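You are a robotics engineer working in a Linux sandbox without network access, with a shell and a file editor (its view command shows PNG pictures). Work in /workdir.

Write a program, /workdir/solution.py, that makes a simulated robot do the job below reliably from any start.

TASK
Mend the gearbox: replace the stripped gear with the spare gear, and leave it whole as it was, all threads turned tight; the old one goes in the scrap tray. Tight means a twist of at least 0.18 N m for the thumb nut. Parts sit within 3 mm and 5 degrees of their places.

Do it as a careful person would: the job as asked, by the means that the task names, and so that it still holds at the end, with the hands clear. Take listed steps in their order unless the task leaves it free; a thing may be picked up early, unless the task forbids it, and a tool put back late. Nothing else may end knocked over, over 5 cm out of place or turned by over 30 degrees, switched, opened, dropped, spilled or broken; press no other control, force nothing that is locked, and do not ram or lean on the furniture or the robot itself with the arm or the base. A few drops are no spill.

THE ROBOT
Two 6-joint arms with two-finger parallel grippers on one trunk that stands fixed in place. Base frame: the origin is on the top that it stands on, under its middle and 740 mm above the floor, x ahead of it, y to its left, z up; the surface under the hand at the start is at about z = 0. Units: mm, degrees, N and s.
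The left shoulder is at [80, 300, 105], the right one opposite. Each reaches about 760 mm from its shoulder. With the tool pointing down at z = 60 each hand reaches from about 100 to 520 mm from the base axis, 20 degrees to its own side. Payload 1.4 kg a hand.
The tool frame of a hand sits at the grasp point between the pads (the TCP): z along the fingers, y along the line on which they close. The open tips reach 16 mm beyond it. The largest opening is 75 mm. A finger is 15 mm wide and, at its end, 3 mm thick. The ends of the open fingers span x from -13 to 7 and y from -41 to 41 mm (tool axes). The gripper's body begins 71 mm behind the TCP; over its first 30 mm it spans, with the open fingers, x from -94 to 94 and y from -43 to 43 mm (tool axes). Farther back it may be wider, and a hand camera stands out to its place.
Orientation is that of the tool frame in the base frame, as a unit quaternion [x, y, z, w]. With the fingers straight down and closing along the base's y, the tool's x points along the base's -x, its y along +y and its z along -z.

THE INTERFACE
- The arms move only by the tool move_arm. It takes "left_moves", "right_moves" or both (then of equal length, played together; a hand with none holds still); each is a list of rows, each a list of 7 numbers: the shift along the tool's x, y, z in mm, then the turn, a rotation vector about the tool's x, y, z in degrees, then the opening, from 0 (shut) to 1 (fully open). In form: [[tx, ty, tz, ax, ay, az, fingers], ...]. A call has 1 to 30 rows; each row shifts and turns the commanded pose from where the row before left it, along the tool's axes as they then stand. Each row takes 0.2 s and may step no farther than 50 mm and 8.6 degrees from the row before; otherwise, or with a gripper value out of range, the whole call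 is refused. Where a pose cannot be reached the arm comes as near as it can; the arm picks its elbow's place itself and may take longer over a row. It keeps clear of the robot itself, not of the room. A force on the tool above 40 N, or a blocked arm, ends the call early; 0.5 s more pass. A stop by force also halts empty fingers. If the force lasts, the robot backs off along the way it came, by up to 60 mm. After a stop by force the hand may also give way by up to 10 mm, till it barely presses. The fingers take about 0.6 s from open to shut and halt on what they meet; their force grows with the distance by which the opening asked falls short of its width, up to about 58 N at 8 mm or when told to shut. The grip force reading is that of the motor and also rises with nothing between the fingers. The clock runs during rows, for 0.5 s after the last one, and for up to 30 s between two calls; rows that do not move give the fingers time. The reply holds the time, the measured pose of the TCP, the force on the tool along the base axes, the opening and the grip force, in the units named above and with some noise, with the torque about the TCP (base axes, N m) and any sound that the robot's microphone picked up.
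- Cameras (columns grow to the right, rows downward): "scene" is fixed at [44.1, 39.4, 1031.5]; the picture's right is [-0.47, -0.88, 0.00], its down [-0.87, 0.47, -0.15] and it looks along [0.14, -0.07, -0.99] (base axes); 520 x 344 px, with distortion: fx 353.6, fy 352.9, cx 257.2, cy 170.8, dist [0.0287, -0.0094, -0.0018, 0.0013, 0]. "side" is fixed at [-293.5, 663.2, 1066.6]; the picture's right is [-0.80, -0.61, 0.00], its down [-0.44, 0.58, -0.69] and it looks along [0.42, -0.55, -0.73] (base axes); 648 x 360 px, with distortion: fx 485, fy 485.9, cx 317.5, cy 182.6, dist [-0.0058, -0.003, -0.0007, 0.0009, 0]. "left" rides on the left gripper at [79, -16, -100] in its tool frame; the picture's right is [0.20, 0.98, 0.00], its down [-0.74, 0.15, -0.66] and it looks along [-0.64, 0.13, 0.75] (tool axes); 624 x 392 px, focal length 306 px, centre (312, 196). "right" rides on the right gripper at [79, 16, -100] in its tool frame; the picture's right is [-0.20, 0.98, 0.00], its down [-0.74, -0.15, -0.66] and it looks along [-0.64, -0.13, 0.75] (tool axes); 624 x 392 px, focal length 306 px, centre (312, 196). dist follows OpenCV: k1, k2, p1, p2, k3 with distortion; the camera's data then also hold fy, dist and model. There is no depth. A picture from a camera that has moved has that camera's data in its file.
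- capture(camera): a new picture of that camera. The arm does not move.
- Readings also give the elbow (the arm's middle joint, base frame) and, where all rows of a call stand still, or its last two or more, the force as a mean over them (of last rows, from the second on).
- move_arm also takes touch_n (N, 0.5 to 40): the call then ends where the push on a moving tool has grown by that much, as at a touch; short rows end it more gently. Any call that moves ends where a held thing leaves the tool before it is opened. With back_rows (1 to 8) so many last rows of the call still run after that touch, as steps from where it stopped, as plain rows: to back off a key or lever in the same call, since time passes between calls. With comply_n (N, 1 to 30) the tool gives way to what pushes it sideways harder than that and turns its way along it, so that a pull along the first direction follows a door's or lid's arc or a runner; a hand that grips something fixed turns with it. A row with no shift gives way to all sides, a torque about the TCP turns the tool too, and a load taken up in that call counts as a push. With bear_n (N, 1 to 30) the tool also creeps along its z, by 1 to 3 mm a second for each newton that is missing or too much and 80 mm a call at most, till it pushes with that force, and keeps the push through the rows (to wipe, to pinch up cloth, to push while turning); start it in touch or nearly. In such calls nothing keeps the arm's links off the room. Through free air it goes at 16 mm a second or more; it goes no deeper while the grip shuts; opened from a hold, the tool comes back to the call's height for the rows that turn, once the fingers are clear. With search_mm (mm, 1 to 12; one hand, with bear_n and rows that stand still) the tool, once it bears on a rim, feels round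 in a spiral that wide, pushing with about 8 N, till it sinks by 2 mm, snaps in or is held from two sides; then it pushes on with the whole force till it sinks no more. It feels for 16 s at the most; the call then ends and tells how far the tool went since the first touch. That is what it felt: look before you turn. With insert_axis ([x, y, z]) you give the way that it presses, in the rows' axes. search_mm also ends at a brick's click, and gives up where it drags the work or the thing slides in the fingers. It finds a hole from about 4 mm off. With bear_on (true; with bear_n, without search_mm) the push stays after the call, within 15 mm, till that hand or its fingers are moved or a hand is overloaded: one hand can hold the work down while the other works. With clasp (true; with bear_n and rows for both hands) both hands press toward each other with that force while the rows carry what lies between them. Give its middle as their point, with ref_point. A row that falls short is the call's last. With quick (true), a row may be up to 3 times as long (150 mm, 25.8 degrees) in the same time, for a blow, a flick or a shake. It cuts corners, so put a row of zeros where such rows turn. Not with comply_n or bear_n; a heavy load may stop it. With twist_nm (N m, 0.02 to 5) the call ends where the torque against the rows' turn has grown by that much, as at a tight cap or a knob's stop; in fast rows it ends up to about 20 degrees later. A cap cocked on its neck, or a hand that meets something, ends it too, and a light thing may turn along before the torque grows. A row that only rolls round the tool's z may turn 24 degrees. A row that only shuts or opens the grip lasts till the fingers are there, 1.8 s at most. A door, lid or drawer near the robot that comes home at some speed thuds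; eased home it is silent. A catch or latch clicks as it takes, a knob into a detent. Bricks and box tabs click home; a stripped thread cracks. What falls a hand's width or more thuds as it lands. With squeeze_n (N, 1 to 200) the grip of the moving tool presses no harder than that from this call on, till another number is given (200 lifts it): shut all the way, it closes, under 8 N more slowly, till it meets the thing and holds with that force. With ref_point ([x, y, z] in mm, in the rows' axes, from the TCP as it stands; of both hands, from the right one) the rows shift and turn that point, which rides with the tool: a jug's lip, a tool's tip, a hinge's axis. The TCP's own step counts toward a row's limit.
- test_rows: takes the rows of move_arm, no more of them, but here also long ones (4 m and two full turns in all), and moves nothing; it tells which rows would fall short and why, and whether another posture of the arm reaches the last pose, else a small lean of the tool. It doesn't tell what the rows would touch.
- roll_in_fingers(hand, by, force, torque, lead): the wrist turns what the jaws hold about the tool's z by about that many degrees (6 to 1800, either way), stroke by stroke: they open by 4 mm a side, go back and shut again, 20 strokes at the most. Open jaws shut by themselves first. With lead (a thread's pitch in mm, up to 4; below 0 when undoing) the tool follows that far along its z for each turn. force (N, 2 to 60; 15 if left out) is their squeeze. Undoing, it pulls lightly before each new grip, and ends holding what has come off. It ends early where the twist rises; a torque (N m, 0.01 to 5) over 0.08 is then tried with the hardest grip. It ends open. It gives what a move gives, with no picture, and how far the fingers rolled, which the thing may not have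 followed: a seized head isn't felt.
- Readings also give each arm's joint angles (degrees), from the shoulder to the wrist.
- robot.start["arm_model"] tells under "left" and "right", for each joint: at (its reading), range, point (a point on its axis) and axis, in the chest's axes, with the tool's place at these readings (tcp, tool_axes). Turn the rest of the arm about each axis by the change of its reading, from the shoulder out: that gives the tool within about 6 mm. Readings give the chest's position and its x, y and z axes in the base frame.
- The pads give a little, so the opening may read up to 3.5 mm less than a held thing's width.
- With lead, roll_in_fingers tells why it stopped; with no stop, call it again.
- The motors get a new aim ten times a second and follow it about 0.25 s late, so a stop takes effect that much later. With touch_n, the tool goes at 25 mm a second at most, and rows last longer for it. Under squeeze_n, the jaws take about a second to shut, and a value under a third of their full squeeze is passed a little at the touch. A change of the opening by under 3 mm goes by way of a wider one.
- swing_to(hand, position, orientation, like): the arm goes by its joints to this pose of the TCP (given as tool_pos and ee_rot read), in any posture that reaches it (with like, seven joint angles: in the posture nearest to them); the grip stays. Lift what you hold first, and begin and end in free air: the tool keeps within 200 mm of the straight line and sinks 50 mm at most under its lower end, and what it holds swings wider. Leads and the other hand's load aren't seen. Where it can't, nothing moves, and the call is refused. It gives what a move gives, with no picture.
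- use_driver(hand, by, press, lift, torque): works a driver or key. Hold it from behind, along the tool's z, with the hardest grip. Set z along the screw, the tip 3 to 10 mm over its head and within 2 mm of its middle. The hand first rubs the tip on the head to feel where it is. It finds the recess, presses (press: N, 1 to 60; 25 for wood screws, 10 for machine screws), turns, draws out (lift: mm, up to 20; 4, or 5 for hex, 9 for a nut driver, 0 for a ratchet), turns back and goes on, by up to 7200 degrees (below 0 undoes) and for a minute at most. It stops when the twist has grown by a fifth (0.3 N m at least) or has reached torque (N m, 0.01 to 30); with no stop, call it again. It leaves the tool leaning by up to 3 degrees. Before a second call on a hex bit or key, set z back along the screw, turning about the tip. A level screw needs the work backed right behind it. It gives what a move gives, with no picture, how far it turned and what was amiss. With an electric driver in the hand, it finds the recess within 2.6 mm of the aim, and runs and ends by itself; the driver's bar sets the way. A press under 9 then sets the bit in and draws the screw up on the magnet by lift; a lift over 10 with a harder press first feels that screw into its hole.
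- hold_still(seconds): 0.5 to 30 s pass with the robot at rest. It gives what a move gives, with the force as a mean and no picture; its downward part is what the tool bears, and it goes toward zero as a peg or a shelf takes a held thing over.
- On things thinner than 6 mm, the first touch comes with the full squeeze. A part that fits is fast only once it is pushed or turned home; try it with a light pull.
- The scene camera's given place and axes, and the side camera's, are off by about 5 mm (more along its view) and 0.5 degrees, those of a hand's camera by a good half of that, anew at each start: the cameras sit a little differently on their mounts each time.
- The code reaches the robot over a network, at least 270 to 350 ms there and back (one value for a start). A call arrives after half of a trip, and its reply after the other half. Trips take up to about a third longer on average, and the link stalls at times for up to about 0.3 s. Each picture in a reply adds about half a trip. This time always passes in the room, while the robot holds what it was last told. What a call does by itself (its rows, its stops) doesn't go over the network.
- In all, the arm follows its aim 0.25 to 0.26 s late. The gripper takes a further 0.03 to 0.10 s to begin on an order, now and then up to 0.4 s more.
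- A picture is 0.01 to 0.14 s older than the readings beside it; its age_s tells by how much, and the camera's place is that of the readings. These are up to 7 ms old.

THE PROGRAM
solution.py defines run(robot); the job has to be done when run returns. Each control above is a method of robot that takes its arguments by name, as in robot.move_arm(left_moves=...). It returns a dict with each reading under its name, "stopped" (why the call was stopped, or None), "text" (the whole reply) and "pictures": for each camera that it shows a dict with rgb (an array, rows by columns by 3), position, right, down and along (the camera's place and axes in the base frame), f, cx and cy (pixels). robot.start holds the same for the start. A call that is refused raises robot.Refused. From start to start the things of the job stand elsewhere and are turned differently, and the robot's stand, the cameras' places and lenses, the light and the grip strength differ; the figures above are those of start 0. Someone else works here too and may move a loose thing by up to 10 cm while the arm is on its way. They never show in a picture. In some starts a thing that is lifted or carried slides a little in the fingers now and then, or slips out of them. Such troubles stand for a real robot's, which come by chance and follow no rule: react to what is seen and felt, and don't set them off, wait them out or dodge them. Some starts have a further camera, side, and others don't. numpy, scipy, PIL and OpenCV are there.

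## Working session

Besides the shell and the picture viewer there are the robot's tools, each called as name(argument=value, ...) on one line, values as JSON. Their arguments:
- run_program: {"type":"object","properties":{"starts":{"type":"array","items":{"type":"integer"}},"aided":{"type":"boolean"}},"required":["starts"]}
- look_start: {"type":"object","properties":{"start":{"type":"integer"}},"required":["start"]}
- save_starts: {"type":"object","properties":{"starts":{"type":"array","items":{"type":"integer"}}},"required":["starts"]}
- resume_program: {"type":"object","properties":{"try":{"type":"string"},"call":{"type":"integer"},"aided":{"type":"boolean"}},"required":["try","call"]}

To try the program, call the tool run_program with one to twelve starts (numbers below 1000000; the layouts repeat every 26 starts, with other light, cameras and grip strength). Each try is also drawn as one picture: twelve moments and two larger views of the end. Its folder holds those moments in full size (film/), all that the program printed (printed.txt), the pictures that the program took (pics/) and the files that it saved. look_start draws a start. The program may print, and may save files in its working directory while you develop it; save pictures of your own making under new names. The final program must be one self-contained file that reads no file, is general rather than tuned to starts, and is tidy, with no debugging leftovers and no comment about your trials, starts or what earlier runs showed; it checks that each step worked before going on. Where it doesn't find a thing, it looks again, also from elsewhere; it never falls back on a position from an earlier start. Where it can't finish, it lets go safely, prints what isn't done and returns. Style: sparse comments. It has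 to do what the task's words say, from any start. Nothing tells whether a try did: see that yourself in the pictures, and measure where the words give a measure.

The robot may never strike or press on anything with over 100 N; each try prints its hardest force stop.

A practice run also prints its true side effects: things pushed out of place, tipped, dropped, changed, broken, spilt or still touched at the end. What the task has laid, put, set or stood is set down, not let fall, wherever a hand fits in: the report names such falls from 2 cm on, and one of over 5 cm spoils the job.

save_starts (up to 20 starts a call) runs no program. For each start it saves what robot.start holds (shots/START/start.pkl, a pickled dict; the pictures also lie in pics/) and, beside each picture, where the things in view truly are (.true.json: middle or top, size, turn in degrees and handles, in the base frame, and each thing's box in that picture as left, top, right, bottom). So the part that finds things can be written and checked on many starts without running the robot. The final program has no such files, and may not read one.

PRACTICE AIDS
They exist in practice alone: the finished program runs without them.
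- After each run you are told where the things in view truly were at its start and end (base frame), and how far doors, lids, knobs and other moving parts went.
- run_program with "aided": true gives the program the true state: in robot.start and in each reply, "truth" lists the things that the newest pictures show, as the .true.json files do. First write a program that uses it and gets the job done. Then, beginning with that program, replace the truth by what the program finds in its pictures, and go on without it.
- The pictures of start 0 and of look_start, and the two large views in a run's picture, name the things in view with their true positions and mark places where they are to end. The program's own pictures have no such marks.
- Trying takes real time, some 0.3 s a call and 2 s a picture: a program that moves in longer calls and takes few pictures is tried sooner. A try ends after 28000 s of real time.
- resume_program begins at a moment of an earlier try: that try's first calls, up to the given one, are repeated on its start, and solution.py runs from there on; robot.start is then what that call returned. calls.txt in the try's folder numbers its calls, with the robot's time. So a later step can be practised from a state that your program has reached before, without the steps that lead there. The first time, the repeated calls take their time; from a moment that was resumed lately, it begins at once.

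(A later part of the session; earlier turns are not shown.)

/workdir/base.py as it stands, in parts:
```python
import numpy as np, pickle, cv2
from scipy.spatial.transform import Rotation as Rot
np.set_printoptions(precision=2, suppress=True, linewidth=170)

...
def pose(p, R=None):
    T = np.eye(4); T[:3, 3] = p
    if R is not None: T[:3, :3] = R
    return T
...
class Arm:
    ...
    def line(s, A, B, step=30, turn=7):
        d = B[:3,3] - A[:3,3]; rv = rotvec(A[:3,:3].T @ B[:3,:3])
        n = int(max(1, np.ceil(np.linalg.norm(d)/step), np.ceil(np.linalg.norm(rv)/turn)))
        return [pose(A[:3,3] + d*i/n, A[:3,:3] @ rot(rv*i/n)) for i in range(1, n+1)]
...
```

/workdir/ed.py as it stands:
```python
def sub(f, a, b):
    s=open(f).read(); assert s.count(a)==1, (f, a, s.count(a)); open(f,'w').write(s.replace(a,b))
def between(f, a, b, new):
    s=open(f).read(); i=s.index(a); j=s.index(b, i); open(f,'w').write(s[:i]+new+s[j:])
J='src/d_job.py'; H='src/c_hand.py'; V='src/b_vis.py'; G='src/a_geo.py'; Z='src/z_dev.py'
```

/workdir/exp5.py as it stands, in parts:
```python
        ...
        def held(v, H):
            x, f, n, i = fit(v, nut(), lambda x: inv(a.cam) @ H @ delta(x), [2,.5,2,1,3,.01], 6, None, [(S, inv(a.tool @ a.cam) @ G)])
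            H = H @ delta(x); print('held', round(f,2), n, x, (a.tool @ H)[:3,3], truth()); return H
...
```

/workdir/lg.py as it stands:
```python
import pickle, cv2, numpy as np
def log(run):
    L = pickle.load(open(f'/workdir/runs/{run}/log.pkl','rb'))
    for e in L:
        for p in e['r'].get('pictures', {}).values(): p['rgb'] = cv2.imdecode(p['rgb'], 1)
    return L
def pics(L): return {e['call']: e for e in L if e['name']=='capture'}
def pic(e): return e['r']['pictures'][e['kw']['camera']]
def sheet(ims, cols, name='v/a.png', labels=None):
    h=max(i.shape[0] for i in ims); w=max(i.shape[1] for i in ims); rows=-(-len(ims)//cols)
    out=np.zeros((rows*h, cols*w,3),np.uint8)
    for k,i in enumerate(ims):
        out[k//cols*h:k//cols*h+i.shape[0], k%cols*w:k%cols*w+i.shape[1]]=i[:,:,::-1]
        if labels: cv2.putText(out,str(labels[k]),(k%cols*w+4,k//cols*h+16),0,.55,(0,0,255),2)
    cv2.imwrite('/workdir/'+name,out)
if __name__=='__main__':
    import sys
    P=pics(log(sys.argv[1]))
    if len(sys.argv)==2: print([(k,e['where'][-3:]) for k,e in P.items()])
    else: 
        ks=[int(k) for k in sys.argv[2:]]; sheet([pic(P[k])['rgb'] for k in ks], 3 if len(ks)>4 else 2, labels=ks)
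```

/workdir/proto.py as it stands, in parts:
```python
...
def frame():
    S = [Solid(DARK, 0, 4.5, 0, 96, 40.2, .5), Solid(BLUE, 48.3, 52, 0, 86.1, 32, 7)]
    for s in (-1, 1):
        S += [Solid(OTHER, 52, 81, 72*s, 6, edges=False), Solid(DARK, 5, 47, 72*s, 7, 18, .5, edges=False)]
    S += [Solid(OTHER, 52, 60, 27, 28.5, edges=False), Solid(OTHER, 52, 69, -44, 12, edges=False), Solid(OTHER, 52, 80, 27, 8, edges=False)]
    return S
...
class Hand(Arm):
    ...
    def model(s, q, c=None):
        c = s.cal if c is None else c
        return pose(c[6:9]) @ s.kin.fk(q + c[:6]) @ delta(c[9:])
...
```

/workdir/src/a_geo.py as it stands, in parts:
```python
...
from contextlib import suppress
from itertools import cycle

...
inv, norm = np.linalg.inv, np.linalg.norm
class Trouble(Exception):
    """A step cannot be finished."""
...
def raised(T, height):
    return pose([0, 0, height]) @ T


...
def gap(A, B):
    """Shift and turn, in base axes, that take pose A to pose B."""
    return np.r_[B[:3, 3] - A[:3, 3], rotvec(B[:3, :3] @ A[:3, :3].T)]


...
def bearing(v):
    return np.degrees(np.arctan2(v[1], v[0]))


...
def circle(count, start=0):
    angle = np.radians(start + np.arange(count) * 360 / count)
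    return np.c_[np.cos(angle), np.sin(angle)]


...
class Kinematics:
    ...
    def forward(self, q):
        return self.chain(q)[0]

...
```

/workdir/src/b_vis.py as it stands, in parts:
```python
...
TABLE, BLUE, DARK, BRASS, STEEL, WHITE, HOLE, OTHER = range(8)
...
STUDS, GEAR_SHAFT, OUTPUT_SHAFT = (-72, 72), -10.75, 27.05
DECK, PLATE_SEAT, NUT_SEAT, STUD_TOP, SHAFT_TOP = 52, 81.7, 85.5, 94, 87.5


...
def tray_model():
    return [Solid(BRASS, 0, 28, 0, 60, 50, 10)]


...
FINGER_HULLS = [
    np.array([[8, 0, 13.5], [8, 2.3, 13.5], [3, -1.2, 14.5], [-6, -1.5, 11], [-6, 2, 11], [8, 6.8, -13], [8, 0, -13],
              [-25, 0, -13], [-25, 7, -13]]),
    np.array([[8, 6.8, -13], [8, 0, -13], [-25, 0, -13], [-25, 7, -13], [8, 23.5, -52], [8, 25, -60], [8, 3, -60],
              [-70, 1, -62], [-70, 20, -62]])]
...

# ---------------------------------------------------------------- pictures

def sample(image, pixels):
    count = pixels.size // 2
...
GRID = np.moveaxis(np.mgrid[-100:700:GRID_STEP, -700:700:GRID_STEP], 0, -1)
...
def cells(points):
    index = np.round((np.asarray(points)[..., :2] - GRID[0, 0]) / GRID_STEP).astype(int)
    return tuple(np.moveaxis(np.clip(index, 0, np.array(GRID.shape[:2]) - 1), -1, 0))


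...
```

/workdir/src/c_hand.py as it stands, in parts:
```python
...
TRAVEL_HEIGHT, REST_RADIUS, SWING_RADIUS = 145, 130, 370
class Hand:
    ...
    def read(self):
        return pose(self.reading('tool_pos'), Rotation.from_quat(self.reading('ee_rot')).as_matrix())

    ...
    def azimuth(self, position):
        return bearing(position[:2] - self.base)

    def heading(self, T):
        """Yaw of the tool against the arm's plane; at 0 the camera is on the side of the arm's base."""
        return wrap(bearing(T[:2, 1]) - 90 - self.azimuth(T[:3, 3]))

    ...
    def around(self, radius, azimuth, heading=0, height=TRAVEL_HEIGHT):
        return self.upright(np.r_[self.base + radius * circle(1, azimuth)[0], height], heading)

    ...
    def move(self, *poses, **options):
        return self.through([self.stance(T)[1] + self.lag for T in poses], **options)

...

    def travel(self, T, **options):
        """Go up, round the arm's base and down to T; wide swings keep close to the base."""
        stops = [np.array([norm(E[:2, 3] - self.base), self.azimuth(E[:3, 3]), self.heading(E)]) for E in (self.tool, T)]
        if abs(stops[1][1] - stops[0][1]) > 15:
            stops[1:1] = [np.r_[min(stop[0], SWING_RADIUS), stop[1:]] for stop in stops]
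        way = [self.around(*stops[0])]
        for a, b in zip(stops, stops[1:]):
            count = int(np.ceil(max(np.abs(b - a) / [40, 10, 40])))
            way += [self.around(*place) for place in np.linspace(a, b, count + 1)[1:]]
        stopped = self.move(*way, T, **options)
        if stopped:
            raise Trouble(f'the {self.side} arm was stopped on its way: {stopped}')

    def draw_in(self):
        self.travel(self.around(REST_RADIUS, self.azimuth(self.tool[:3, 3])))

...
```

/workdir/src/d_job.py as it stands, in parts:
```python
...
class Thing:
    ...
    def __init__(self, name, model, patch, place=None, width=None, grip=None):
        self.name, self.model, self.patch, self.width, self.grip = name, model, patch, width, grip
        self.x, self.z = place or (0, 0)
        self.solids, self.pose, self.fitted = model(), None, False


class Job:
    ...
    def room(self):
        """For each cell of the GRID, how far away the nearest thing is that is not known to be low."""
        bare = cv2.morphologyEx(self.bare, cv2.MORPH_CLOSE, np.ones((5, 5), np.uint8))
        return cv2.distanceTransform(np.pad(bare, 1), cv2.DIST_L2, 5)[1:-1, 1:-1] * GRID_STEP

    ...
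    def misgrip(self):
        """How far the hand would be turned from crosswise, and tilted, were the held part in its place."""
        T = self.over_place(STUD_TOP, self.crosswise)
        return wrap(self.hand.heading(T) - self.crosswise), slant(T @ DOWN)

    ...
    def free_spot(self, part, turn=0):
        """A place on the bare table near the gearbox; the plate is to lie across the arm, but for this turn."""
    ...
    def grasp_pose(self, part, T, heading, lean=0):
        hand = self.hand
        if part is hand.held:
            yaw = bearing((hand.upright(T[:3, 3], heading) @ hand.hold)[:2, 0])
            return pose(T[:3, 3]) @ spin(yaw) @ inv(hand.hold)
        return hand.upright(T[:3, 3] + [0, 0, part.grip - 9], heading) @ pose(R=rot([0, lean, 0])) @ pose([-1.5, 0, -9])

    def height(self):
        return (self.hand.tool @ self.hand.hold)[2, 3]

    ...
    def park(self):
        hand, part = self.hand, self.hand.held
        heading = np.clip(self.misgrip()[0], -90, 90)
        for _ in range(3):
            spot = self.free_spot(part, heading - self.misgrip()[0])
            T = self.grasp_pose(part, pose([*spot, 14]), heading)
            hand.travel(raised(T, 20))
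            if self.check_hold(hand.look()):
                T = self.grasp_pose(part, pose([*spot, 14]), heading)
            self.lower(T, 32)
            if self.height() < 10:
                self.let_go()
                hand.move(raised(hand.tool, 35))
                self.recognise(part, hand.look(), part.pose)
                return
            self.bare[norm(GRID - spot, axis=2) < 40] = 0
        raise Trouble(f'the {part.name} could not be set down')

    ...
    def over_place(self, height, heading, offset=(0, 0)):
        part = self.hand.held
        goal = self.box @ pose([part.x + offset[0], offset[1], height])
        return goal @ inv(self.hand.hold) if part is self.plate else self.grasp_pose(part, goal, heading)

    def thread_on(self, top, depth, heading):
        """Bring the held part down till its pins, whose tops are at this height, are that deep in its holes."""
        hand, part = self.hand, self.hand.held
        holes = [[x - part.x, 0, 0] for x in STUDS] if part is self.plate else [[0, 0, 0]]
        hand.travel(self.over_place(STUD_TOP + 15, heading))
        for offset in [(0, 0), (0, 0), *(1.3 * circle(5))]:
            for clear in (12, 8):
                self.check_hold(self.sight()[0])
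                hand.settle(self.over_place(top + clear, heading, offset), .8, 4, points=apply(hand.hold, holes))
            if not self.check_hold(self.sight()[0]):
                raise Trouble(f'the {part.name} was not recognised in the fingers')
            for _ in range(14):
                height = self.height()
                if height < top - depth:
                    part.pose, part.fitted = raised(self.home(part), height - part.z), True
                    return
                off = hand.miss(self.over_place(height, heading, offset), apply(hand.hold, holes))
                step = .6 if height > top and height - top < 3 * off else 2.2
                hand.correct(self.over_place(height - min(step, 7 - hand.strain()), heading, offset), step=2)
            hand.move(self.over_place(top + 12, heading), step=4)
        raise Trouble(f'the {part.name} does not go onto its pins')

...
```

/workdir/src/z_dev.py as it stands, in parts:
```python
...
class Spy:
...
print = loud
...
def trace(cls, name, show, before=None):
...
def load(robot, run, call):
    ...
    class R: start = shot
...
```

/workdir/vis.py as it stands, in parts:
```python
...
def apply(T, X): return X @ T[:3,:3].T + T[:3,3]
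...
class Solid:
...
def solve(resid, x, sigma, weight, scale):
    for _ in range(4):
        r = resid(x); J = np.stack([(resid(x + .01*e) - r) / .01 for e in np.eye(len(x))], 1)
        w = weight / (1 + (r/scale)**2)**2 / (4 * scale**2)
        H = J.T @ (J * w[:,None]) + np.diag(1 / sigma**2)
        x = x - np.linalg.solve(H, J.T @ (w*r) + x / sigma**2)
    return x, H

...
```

View /workdir/v/b.png

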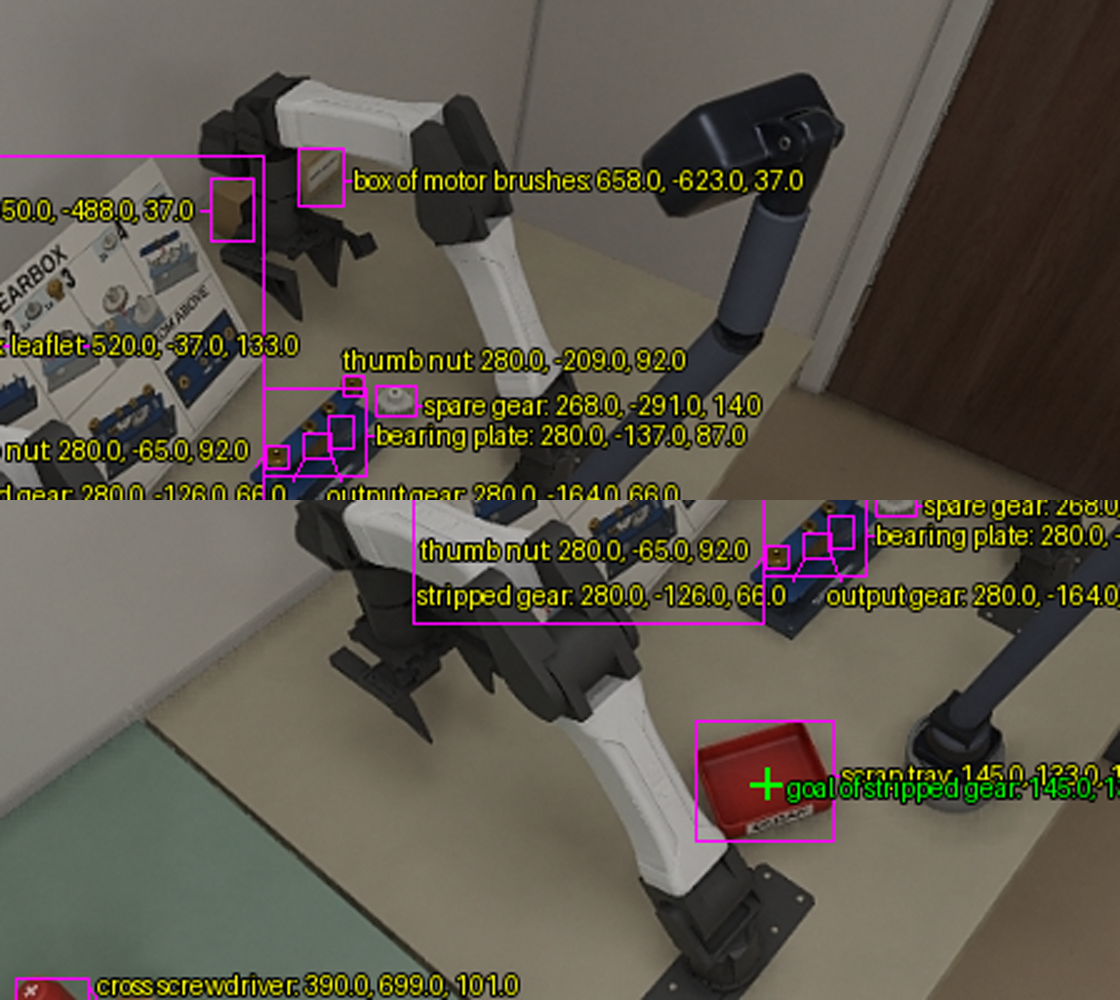

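```bash
cd /workdir; python - <<'E'
import pickle
L=pickle.load(open('/workdir/runs/026_start403/log.pkl','rb'))
for t in L[152]['r']['truth']:
    if 'nut' in t['name'] or 'gear' in t['name'] or 'plate' in t['name']: print(t)
L=pickle.load(open('/workdir/runs/020_start4/log.pkl','rb'))
print([t for t in L[207]['r']['truth'] if 'stripped' in t['name']])
E
grep -h "side effects" runs/020_start*/printed.txt | head -3; grep -n "==" runs/026_start402/trace.txt | cut -c1-60 | tr '\n' ';'; python lg.py 020_start2 | tr ')' '\n' | tail -40 | head -24 | cut -c1-60 | tr '\n' ' '
```

```text
{'name': 'output gear', 'centre': [349.0, -166.0, 66.0], 'size': [57.0, 57.0, 28.0], 'yaw': -45.0, 'tilt': 0, 'foot_top_z': [52.0, 80.0]}
{'name': 'spare gear', 'centre': [159.0, -163.0, 14.0], 'size': [48.0, 48.0, 28.0], 'yaw': -133.0, 'tilt': 0, 'foot_top_z': [0.0, 28.0]}
{'name': 'bearing plate', 'centre': [330.0, -146.0, 87.0], 'size': [168.0, 28.0, 13.0], 'yaw': -45.0, 'tilt': 0, 'foot_top_z': [81.0, 94.0]}
{'name': 'thumb nut', 'centre': [261.0, -308.0, 7.0], 'size': [25.0, 25.0, 14.0], 'yaw': -168.0, 'tilt': 0, 'foot_top_z': [0.0, 14.0]}
{'name': 'thumb nut', 'centre': [-6.0, -29.0, 12.0], 'size': [25.0, 25.0, 14.0], 'yaw': 112.0, 'tilt': 87, 'foot_top_z': [-3.0, 28.0]}
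{'name': 'stripped gear', 'centre': [323.0, -139.0, 66.0], 'size': [48.0, 48.0, 28.0], 'yaw': -45.0, 'tilt': 0, 'foot_top_z': [52.0, 80.0]}
{'name': 'gearbox leaflet', 'centre': [515.0, 89.0, 133.0], 'size': [420.0, 193.0, 265.0], 'yaw': -42.0, 'tilt': 0, 'foot_top_z': [0.0, 265.0]}
[{'name': 'stripped gear', 'centre': [178.0, -106.0, 17.0], 'size': [48.0, 48.0, 28.0], 'yaw': 1.0, 'tilt': 140, 'foot_top_z': [-15.0, 48.0]}]
5:[16 39s] == find spare gear;8:[18 45s] == remove thumb nut;46:[79 174s] == park;51:[93 193s] == remove thumb nut;89:[151 318s] == park;94:[165 337s] == remove bearing plate;103:[179 356s] == park;108:[192 374s] == scrap stripped gear;117:[202 391s] == find scrap tray;122:[216 417s] == install spare gear;123:[216 417s] == find spare gear;147:[257 468s] == install bearing plate;148:[257 468s] == find bearing plate;171:[293 510s] == fasten thumb nut;172:[293 510s] == find thumb nut;192:[326 550s] == screw thumb nut;228:[394 679s] == fasten thumb nut;229:[394 679s] == find thumb nut;249:[427 717s] == screw thumb nut;, (156, ['on_pin', 'sight', 'look'] , (158, ['take_out', 'sight', 'look'] , (163, ['take_out', 'sight', 'look'] , (172, ['take_out', 'sight', 'look'] , (174, ['remove', 'park', 'look'] , (179, ['move', 'through', 'play'] , (183, ['on_pin', 'sight', 'look'] , (185, ['on_pin', 'sight', 'look'] , (187, ['take_out', 'sight', 'look'] , (192, ['take_out', 'sight', 'look'] , (197, ['take_out', 'sight', 'look'] , (200, ['move', 'through', 'play'] , (204, ['on_pin', 'sight', 'look'] , (206, ['on_pin', 'sight', 'look'] , (208, ['fetch', 'find', 'look'] , (211, ['find', 'guesses', 'overviews'] , (212, ['find', 'guesses', 'overviews'] , (214, ['fetch', 'find', 'look'] , (216, ['pick', 'fetch', 'look'] , (218, ['pick', 'fetch', 'look'] , (225, ['pick', 'fetch',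 'look'] , (229, ['on_pin', 'sight', 'look'] , (231, ['on_pin', 'sight', 'look'] , (233, ['fetch', 'find', 'look'] 
```

```bash
cd /workdir; cat > /tmp/e1.py <<'E'
import sys; sys.path.insert(0,'/workdir')
from ed import *
between(H, "    def travel(self, T, **options):", "    def draw_in(self):", '''    def route(self, A, B):
        """Upright poses at travel height that lead round the arm's base from A to B; wide swings keep close to the base."""
        stops = [np.array([norm(T[:2, 3] - self.base), self.azimuth(T[:3, 3]), self.heading(T)]) for T in (A, B)]
        if abs(stops[1][1] - stops[0][1]) > 15:
            stops[1:1] = [np.r_[min(stop[0], SWING_RADIUS), stop[1:]] for stop in stops]
        places = [stops[0]]
        for a, b in zip(stops, stops[1:]):
            count = int(np.ceil(max(np.abs(b - a) / [24, 24 * 57 / max(a[0], b[0]), 13])))
            places += list(np.linspace(a, b, count + 1)[1:])
        return [self.around(*place) for place in places]

    def follow(self, way, **options):
        stopped = self.move(*way, **options)
        if stopped:
            raise Trouble(f'the {self.side} arm was stopped on its way: {stopped}')

    def travel(self, T, **options):
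        self.follow([*self.route(self.tool, T), T], **options)

''')
sub(J, "    def height(self):", '''    def over_gearbox(self, points, margin):
        return (np.abs(apply(inv(self.box), points)[..., :2]) < np.array([86, 32]) + margin).all(-1)

    def relief(self):
        """For each cell of the GRID, how high things may stand there or close by; loose parts may be anywhere."""
        points = np.dstack([GRID, np.zeros(GRID.shape[:2])])
        unknown = (self.room() < 8) & ~self.over_gearbox(points, 45)
        return np.where(self.over_gearbox(points, 12), NUT_TOP, np.where(unknown, 250, TRAY_RIM))

    def carry(self, T):
        """Take the held part to T: low over the table and by the shortest way across the gearbox, in case it slips."""
        hand, relief = self.hand, self.relief()
        part = apply(hand.hold, hand.held.points)
        points = np.vstack([part, hand_points(hand.width)])

        def skim(E):
            X = apply(E, points)
            return raised(E, min((relief[cells(X)] + 10 - X[:, 2]).max(), TRAVEL_HEIGHT - E[2, 3]))

        def risk(way):
            falls = [E[2, 3] + 300 * self.over_gearbox(apply(E, part), 8).any() for E in way]
            unreachable = not all(REST_RADIUS < norm(E[:2, 3] - hand.base) and abs(hand.heading(E)) < 112 for E in way[1:-1])
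            return sum(fall * norm(gap(A, B)) for fall, A, B in zip(falls, way, way[1:])) + 1e6 * unreachable

        ways = [hand.route(hand.tool, T)]
        for end, other, order in ((hand.tool, T, 1), (T, hand.tool, -1)):
            if self.over_gearbox(end[:3, 3], 12):
                for direction in circle(8, bearing(self.box[:2, 0])):
                    leg = [pose([*(distance * direction), 0]) @ end for distance in range(0, 130, 20)]
                    leg = leg[:1 + sum(skim(E)[2, 3] > skim(leg[-1])[2, 3] + 5 for E in leg)]
                    ways.append((leg[:-1] + hand.route(leg[-1], other))[::order])
        way = min(([skim(E) for E in way] for way in ways), key=risk)
        heights = maximum_filter1d([E[2, 3] for E in way], 3)
        hand.follow([*(raised(E, height - E[2, 3]) for E, height in zip(way, heights)), T], step=25)

    def height(self):''')
sub(J, "            hand.travel(raised(T, 20))\n", "            self.carry(raised(T, 20))\n")
sub(J, "        hand.travel(self.over_place(STUD_TOP + 15, heading))\n", "        self.carry(self.over_place(STUD_TOP + 15, heading))\n")
sub(J, "        self.solids, self.pose, self.fitted = model(), None, False\n", """        self.solids, self.pose, self.fitted = model(), None, False
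        self.points = np.array([[*point, z] for s in self.solids for point in s.rim[::3] for z in (s.z0, s.z1)])
""")
sub(G, "import numpy as np\n", "import numpy as np\nfrom scipy.ndimage import maximum_filter1d\n")
sub(G, "DECK, PLATE_SEAT, NUT_SEAT, STUD_TOP, SHAFT_TOP = 52, 81.7, 85.5, 94, 87.5\n", "DECK, PLATE_SEAT, NUT_SEAT, NUT_TOP, STUD_TOP, SHAFT_TOP, TRAY_RIM = 52, 81.7, 85.5, 99, 94, 87.5, 28\n")
sub(G, "Solid(BRASS, 0, 28, 0, 60, 50, 10)", "Solid(BRASS, 0, TRAY_RIM, 0, 60, 50, 10)")
open(G,'a').write('''

def hand_points(width):
    """Points on the fingers, the gripper's body and the wrist, in the tool frame."""
    hulls = [(hull + [0, width / 2, 0]) * [1, k, 1] for hull in FINGER_HULLS for k in (1, -1)]
    fingers = [a + share * (b - a) for hull in hulls for a, b in combinations(hull, 2) for share in (0, .25, .5, .75, 1)]
    body = np.mgrid[-94:94:16j, -43:43:8j, -71:-101:2j].reshape(3, -1).T
    wrist = np.mgrid[-40:40:5j, -40:40:5j, -130:-220:4j].reshape(3, -1).T
    return np.vstack([np.unique(np.round(fingers), axis=0), body, wrist])
''')
sub(G, "from itertools import cycle", "from itertools import combinations, cycle")
E
python /tmp/e1.py; cat > t20.py <<'E'
import sys, pickle, zlib, numpy as np, cv2, glob, time
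src=''.join(open(f).read() for f in sorted(glob.glob('src/[a-y]_*.py')))+open('src/z_dev.py').read()
exec(src)
ims=[]
for run in sys.argv[1:]:
    st=pickle.load(open(f'runs/{run}/states.pkl','rb')); tr=open(f'runs/{run}/trace.txt').read().split('\n')
    marks=[(int(l.split()[0][1:]), l.split('== ')[1]) for l in tr if '== ' in l]
    im=None; W=[]
    def draw(job):
        r=job.relief(); im=np.dstack([np.clip(255-r,0,255).astype(np.uint8)]*3).copy()
        return cv2.resize(im,None,fx=2,fy=2,interpolation=0)
    for c,name in marks:
        job=load(None,run,c); h=job.hand
        if im is None and name=='park': im=draw(job)
        h.follow=lambda way,**k: W.append(way)
        t=time.time()
        if name=='park' and h.held:
            part=h.held; heading=np.clip(job.misgrip()[0],-90,90); spot=job.free_spot(part, heading-job.misgrip()[0])
            job.carry(raised(job.grasp_pose(part, pose([*spot,14]), heading),20))
        elif name=='install spare gear':
            part=job.spare; T=raised(job.grasp_pose(part,part.pose,0),25)
            q=h.solve(T); R=h.kin.forward(q); h.reply=dict(h.reply); h.reply[h.side+'_tool_pos']=R[:3,3]; h.reply[h.side+'_ee_rot']=Rotation.from_matrix(R[:3,:3]).as_quat(); h.reply[h.side+'_joint angles']=np.insert(q,2,0); h.reply[h.side+'_width']=17
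            h.held=part; h.hold=inv(h.tool)@raised(part.pose,25); job.carry(job.over_place(STUD_TOP+15, job.crosswise))
        else: continue
        print(run,c,h.held.name,[int(E[2,3]) for E in W[-1]], f'{time.time()-t:.1f}')
    for way in W:
        for A,B in zip(way,way[1:]):
            p=lambda E:(int(E[1,3]+700),int(E[0,3]+100))
            cv2.line(im,p(A),p(B),(0,int(np.clip(255-(A[2,3]-55)*3,0,255)),int(np.clip((A[2,3]-55)*3,0,255))),2); cv2.circle(im,p(A),2,(255,0,0),-1)
    y=int(h.base[1]+700); ims.append(im[50:700, y-400 if y>700 else y-250:][:, :650][::-1,::-1])
while len(ims)%3: ims.append(ims[0]*0)
cv2.imwrite('v/a.png',cv2.resize(np.vstack([np.hstack(ims[i:i+3]) for i in range(0,len(ims),3)]),None,fx=.75,fy=.75,interpolation=cv2.INTER_AREA))
E
python t20.py 026_start402 026_start404 026_start405 023_start62 023_start64 023_start65
```

```text
Traceback (most recent call last):
  File "/tmp/e1.py", line 65, in <module>
    sub(G, "DECK, PLATE_SEAT, NUT_SEAT, STUD_TOP, SHAFT_TOP = 52, 81.7, 85.5, 94, 87.5\n", "DECK, PLATE_SEAT, NUT_SEAT, NUT_TOP, STUD_TOP, SHAFT_TOP, TRAY_RIM = 52, 81.7, 85.5, 99, 94, 87.5, 28\n")
    ~~~^^^^^^^^^^^^^^^^^^^^^^^^^^^^^^^^^^^^^^^^^^^^^^^^^^^^^^^^^^^^^^^^^^^^^^^^^^^^^^^^^^^^^^^^^^^^^^^^^^^^^^^^^^^^^^^^^^^^^^^^^^^^^^^^^^^^^^^^^^^^^^^^^^^^^^^^^^^^^^^^^^^^^^^^^^^^^^^^^^^^^^^^^^^^^^
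  File "/workdir/ed.py", line 2, in sub
    s=open(f).read(); assert s.count(a)==1, (f, a, s.count(a)); open(f,'w').write(s.replace(a,b))
                             ^^^^^^^^^^^^^
AssertionError: ('src/a_geo.py', 'DECK, PLATE_SEAT, NUT_SEAT, STUD_TOP, SHAFT_TOP = 52, 81.7, 85.5, 94, 87.5\n', 0)
Traceback (most recent call last):
  File "/workdir/t20.py", line 14, in <module>
    if im is None and name=='park': im=draw(job)
                                       ~~~~^^^^^
  File "/workdir/t20.py", line 10, in draw
    r=job.relief(); im=np.dstack([np.clip(255-r,0,255).astype(np.uint8)]*3).copy()
  File "<string>", line 1015, in relief
NameError: name 'NUT_TOP' is not defined. Did you mean: 'STUD_TOP'?
```

View /workdir/v/a.png

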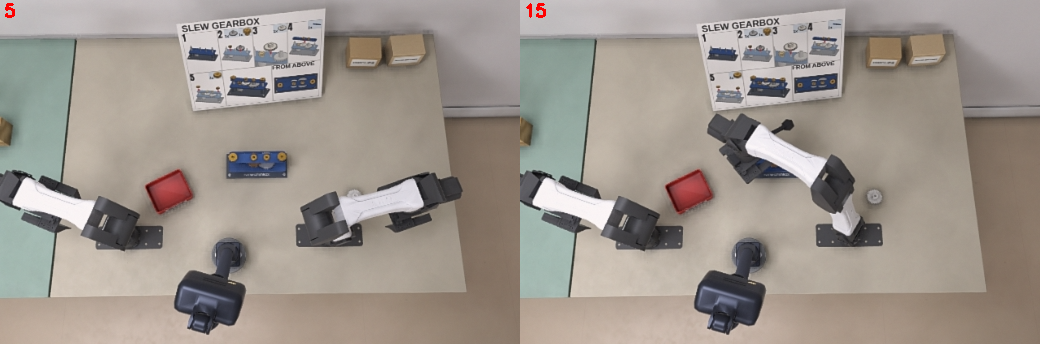

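```bash
cd /workdir; cat > /tmp/e2.py <<'E'
import sys; sys.path.insert(0,'/workdir')
from ed import *
sub(V, "DECK, PLATE_SEAT, NUT_SEAT, STUD_TOP, SHAFT_TOP = 52, 81.7, 85.5, 94, 87.5\n", "DECK, PLATE_SEAT, NUT_SEAT, NUT_TOP, STUD_TOP, SHAFT_TOP, TRAY_RIM = 52, 81.7, 85.5, 99, 94, 87.5, 28\n")
sub(V, "Solid(BRASS, 0, 28, 0, 60, 50, 10)", "Solid(BRASS, 0, TRAY_RIM, 0, 60, 50, 10)")
sub(V, "\n\n# ---------------------------------------------------------------- pictures", '''

def hand_points(width):
    """Points on the fingers, the gripper's body and the wrist, in the tool frame."""
    hulls = [(hull + [0, width / 2, 0]) * [1, k, 1] for hull in FINGER_HULLS for k in (1, -1)]
    fingers = [a + share * (b - a) for hull in hulls for a, b in combinations(hull, 2) for share in (0, .25, .5, .75, 1)]
    body = np.mgrid[-94:94:16j, -43:43:8j, -71:-101:2j].reshape(3, -1).T
    wrist = np.mgrid[-40:40:5j, -40:40:5j, -130:-220:4j].reshape(3, -1).T
    return np.vstack([np.unique(np.round(fingers), axis=0), body, wrist])


# ---------------------------------------------------------------- pictures''')
sub(G, "from itertools import cycle", "from itertools import combinations, cycle")
E
python /tmp/e2.py; python t20.py 026_start402 026_start404 026_start405 023_start62 023_start64 023_start65
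```

```text
026_start402 79 thumb nut [145, 145, 145, 130, 122, 59, 59, 59, 59, 59, 59, 59, 59, 55] 0.1
026_start402 151 thumb nut [128, 128, 128, 128, 96, 57, 57, 57, 57, 57, 57, 57, 57, 57, 53] 0.1
026_start402 179 bearing plate [145, 145, 145, 145, 145, 145, 145, 145, 145, 145, 145, 58, 58, 58, 54] 0.1
026_start402 216 spare gear [145, 145, 71, 71, 71, 71, 83, 133, 142, 142, 145, 145, 142] 0.0
026_start404 79 thumb nut [130, 130, 130, 130, 123, 61, 59, 59, 59, 59, 55] 0.1
026_start404 150 thumb nut [128, 128, 128, 128, 109, 57, 57, 57, 57, 57, 57, 57, 57, 57, 53] 0.1
026_start404 174 bearing plate [129, 129, 129, 129, 129, 83, 59, 59, 59, 59, 58, 58, 58, 58, 54] 0.1
026_start404 209 spare gear [71, 71, 71, 71, 71, 71, 133, 142, 142, 142, 142, 142, 142, 142, 142] 0.1
026_start405 77 thumb nut [128, 128, 128, 123, 57, 57, 57, 57, 57, 57, 57, 57, 53] 0.1
026_start405 148 thumb nut [128, 128, 128, 128, 123, 57, 57, 57, 57, 57, 57, 57, 57, 57, 57, 53] 0.1
026_start405 173 bearing plate [129, 129, 129, 129, 129, 129, 129, 129, 129, 129, 58, 58, 58, 54] 0.1
026_start405 210 spare gear [145, 145, 145, 145, 71, 71, 71, 71, 71, 84, 133, 142, 142, 142, 142, 142] 0.1
023_start62 79 thumb nut [129, 129, 129, 108, 58, 58, 58, 58, 58, 58, 58, 58, 54] 0.0
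023_start62 149 thumb nut [129, 129, 129, 129, 129, 123, 73, 58, 58, 58, 58, 58, 58, 58, 58, 58, 54] 0.1
023_start62 176 bearing plate [129, 129, 129, 129, 108, 83, 59, 59, 59, 59, 58, 58, 54] 0.1
023_start62 215 spare gear [71, 71, 71, 133, 142, 142, 142, 142, 142, 142] 0.1
023_start62 226 spare gear [71, 71, 71, 133, 142, 142, 142, 142, 142, 142] 0.1
023_start64 74 thumb nut [145, 145, 145, 128, 122, 57, 57, 57, 57, 57, 57, 57, 57, 53] 0.0
023_start64 151 thumb nut [129, 129, 129, 129, 103, 58, 58, 58, 58, 58, 58, 58, 58, 54] 0.0
023_start64 185 bearing plate [145, 145, 145, 145, 145, 145, 145, 145, 145, 145, 145, 58, 58, 54] 0.1
023_start64 230 spare gear [71, 71, 71, 71, 71, 71, 83, 133, 142, 142, 145, 145, 142] 0.0
023_start65 77 thumb nut [129, 129, 129, 129, 116, 71, 84, 84, 84, 84, 84, 71, 59, 59, 58, 58, 54] 0.1
023_start65 150 thumb nut [145, 145, 145, 145, 145, 145, 145, 145, 59, 59, 55] 0.1
023_start65 174 bearing plate [129, 129, 129, 129, 129, 129, 95, 71, 71, 59, 58, 58, 58, 58, 58, 58, 58, 58, 58, 54] 0.1
023_start65 217 spare gear [145, 145, 145, 133, 142, 142, 142, 142, 142, 142] 0.1
```

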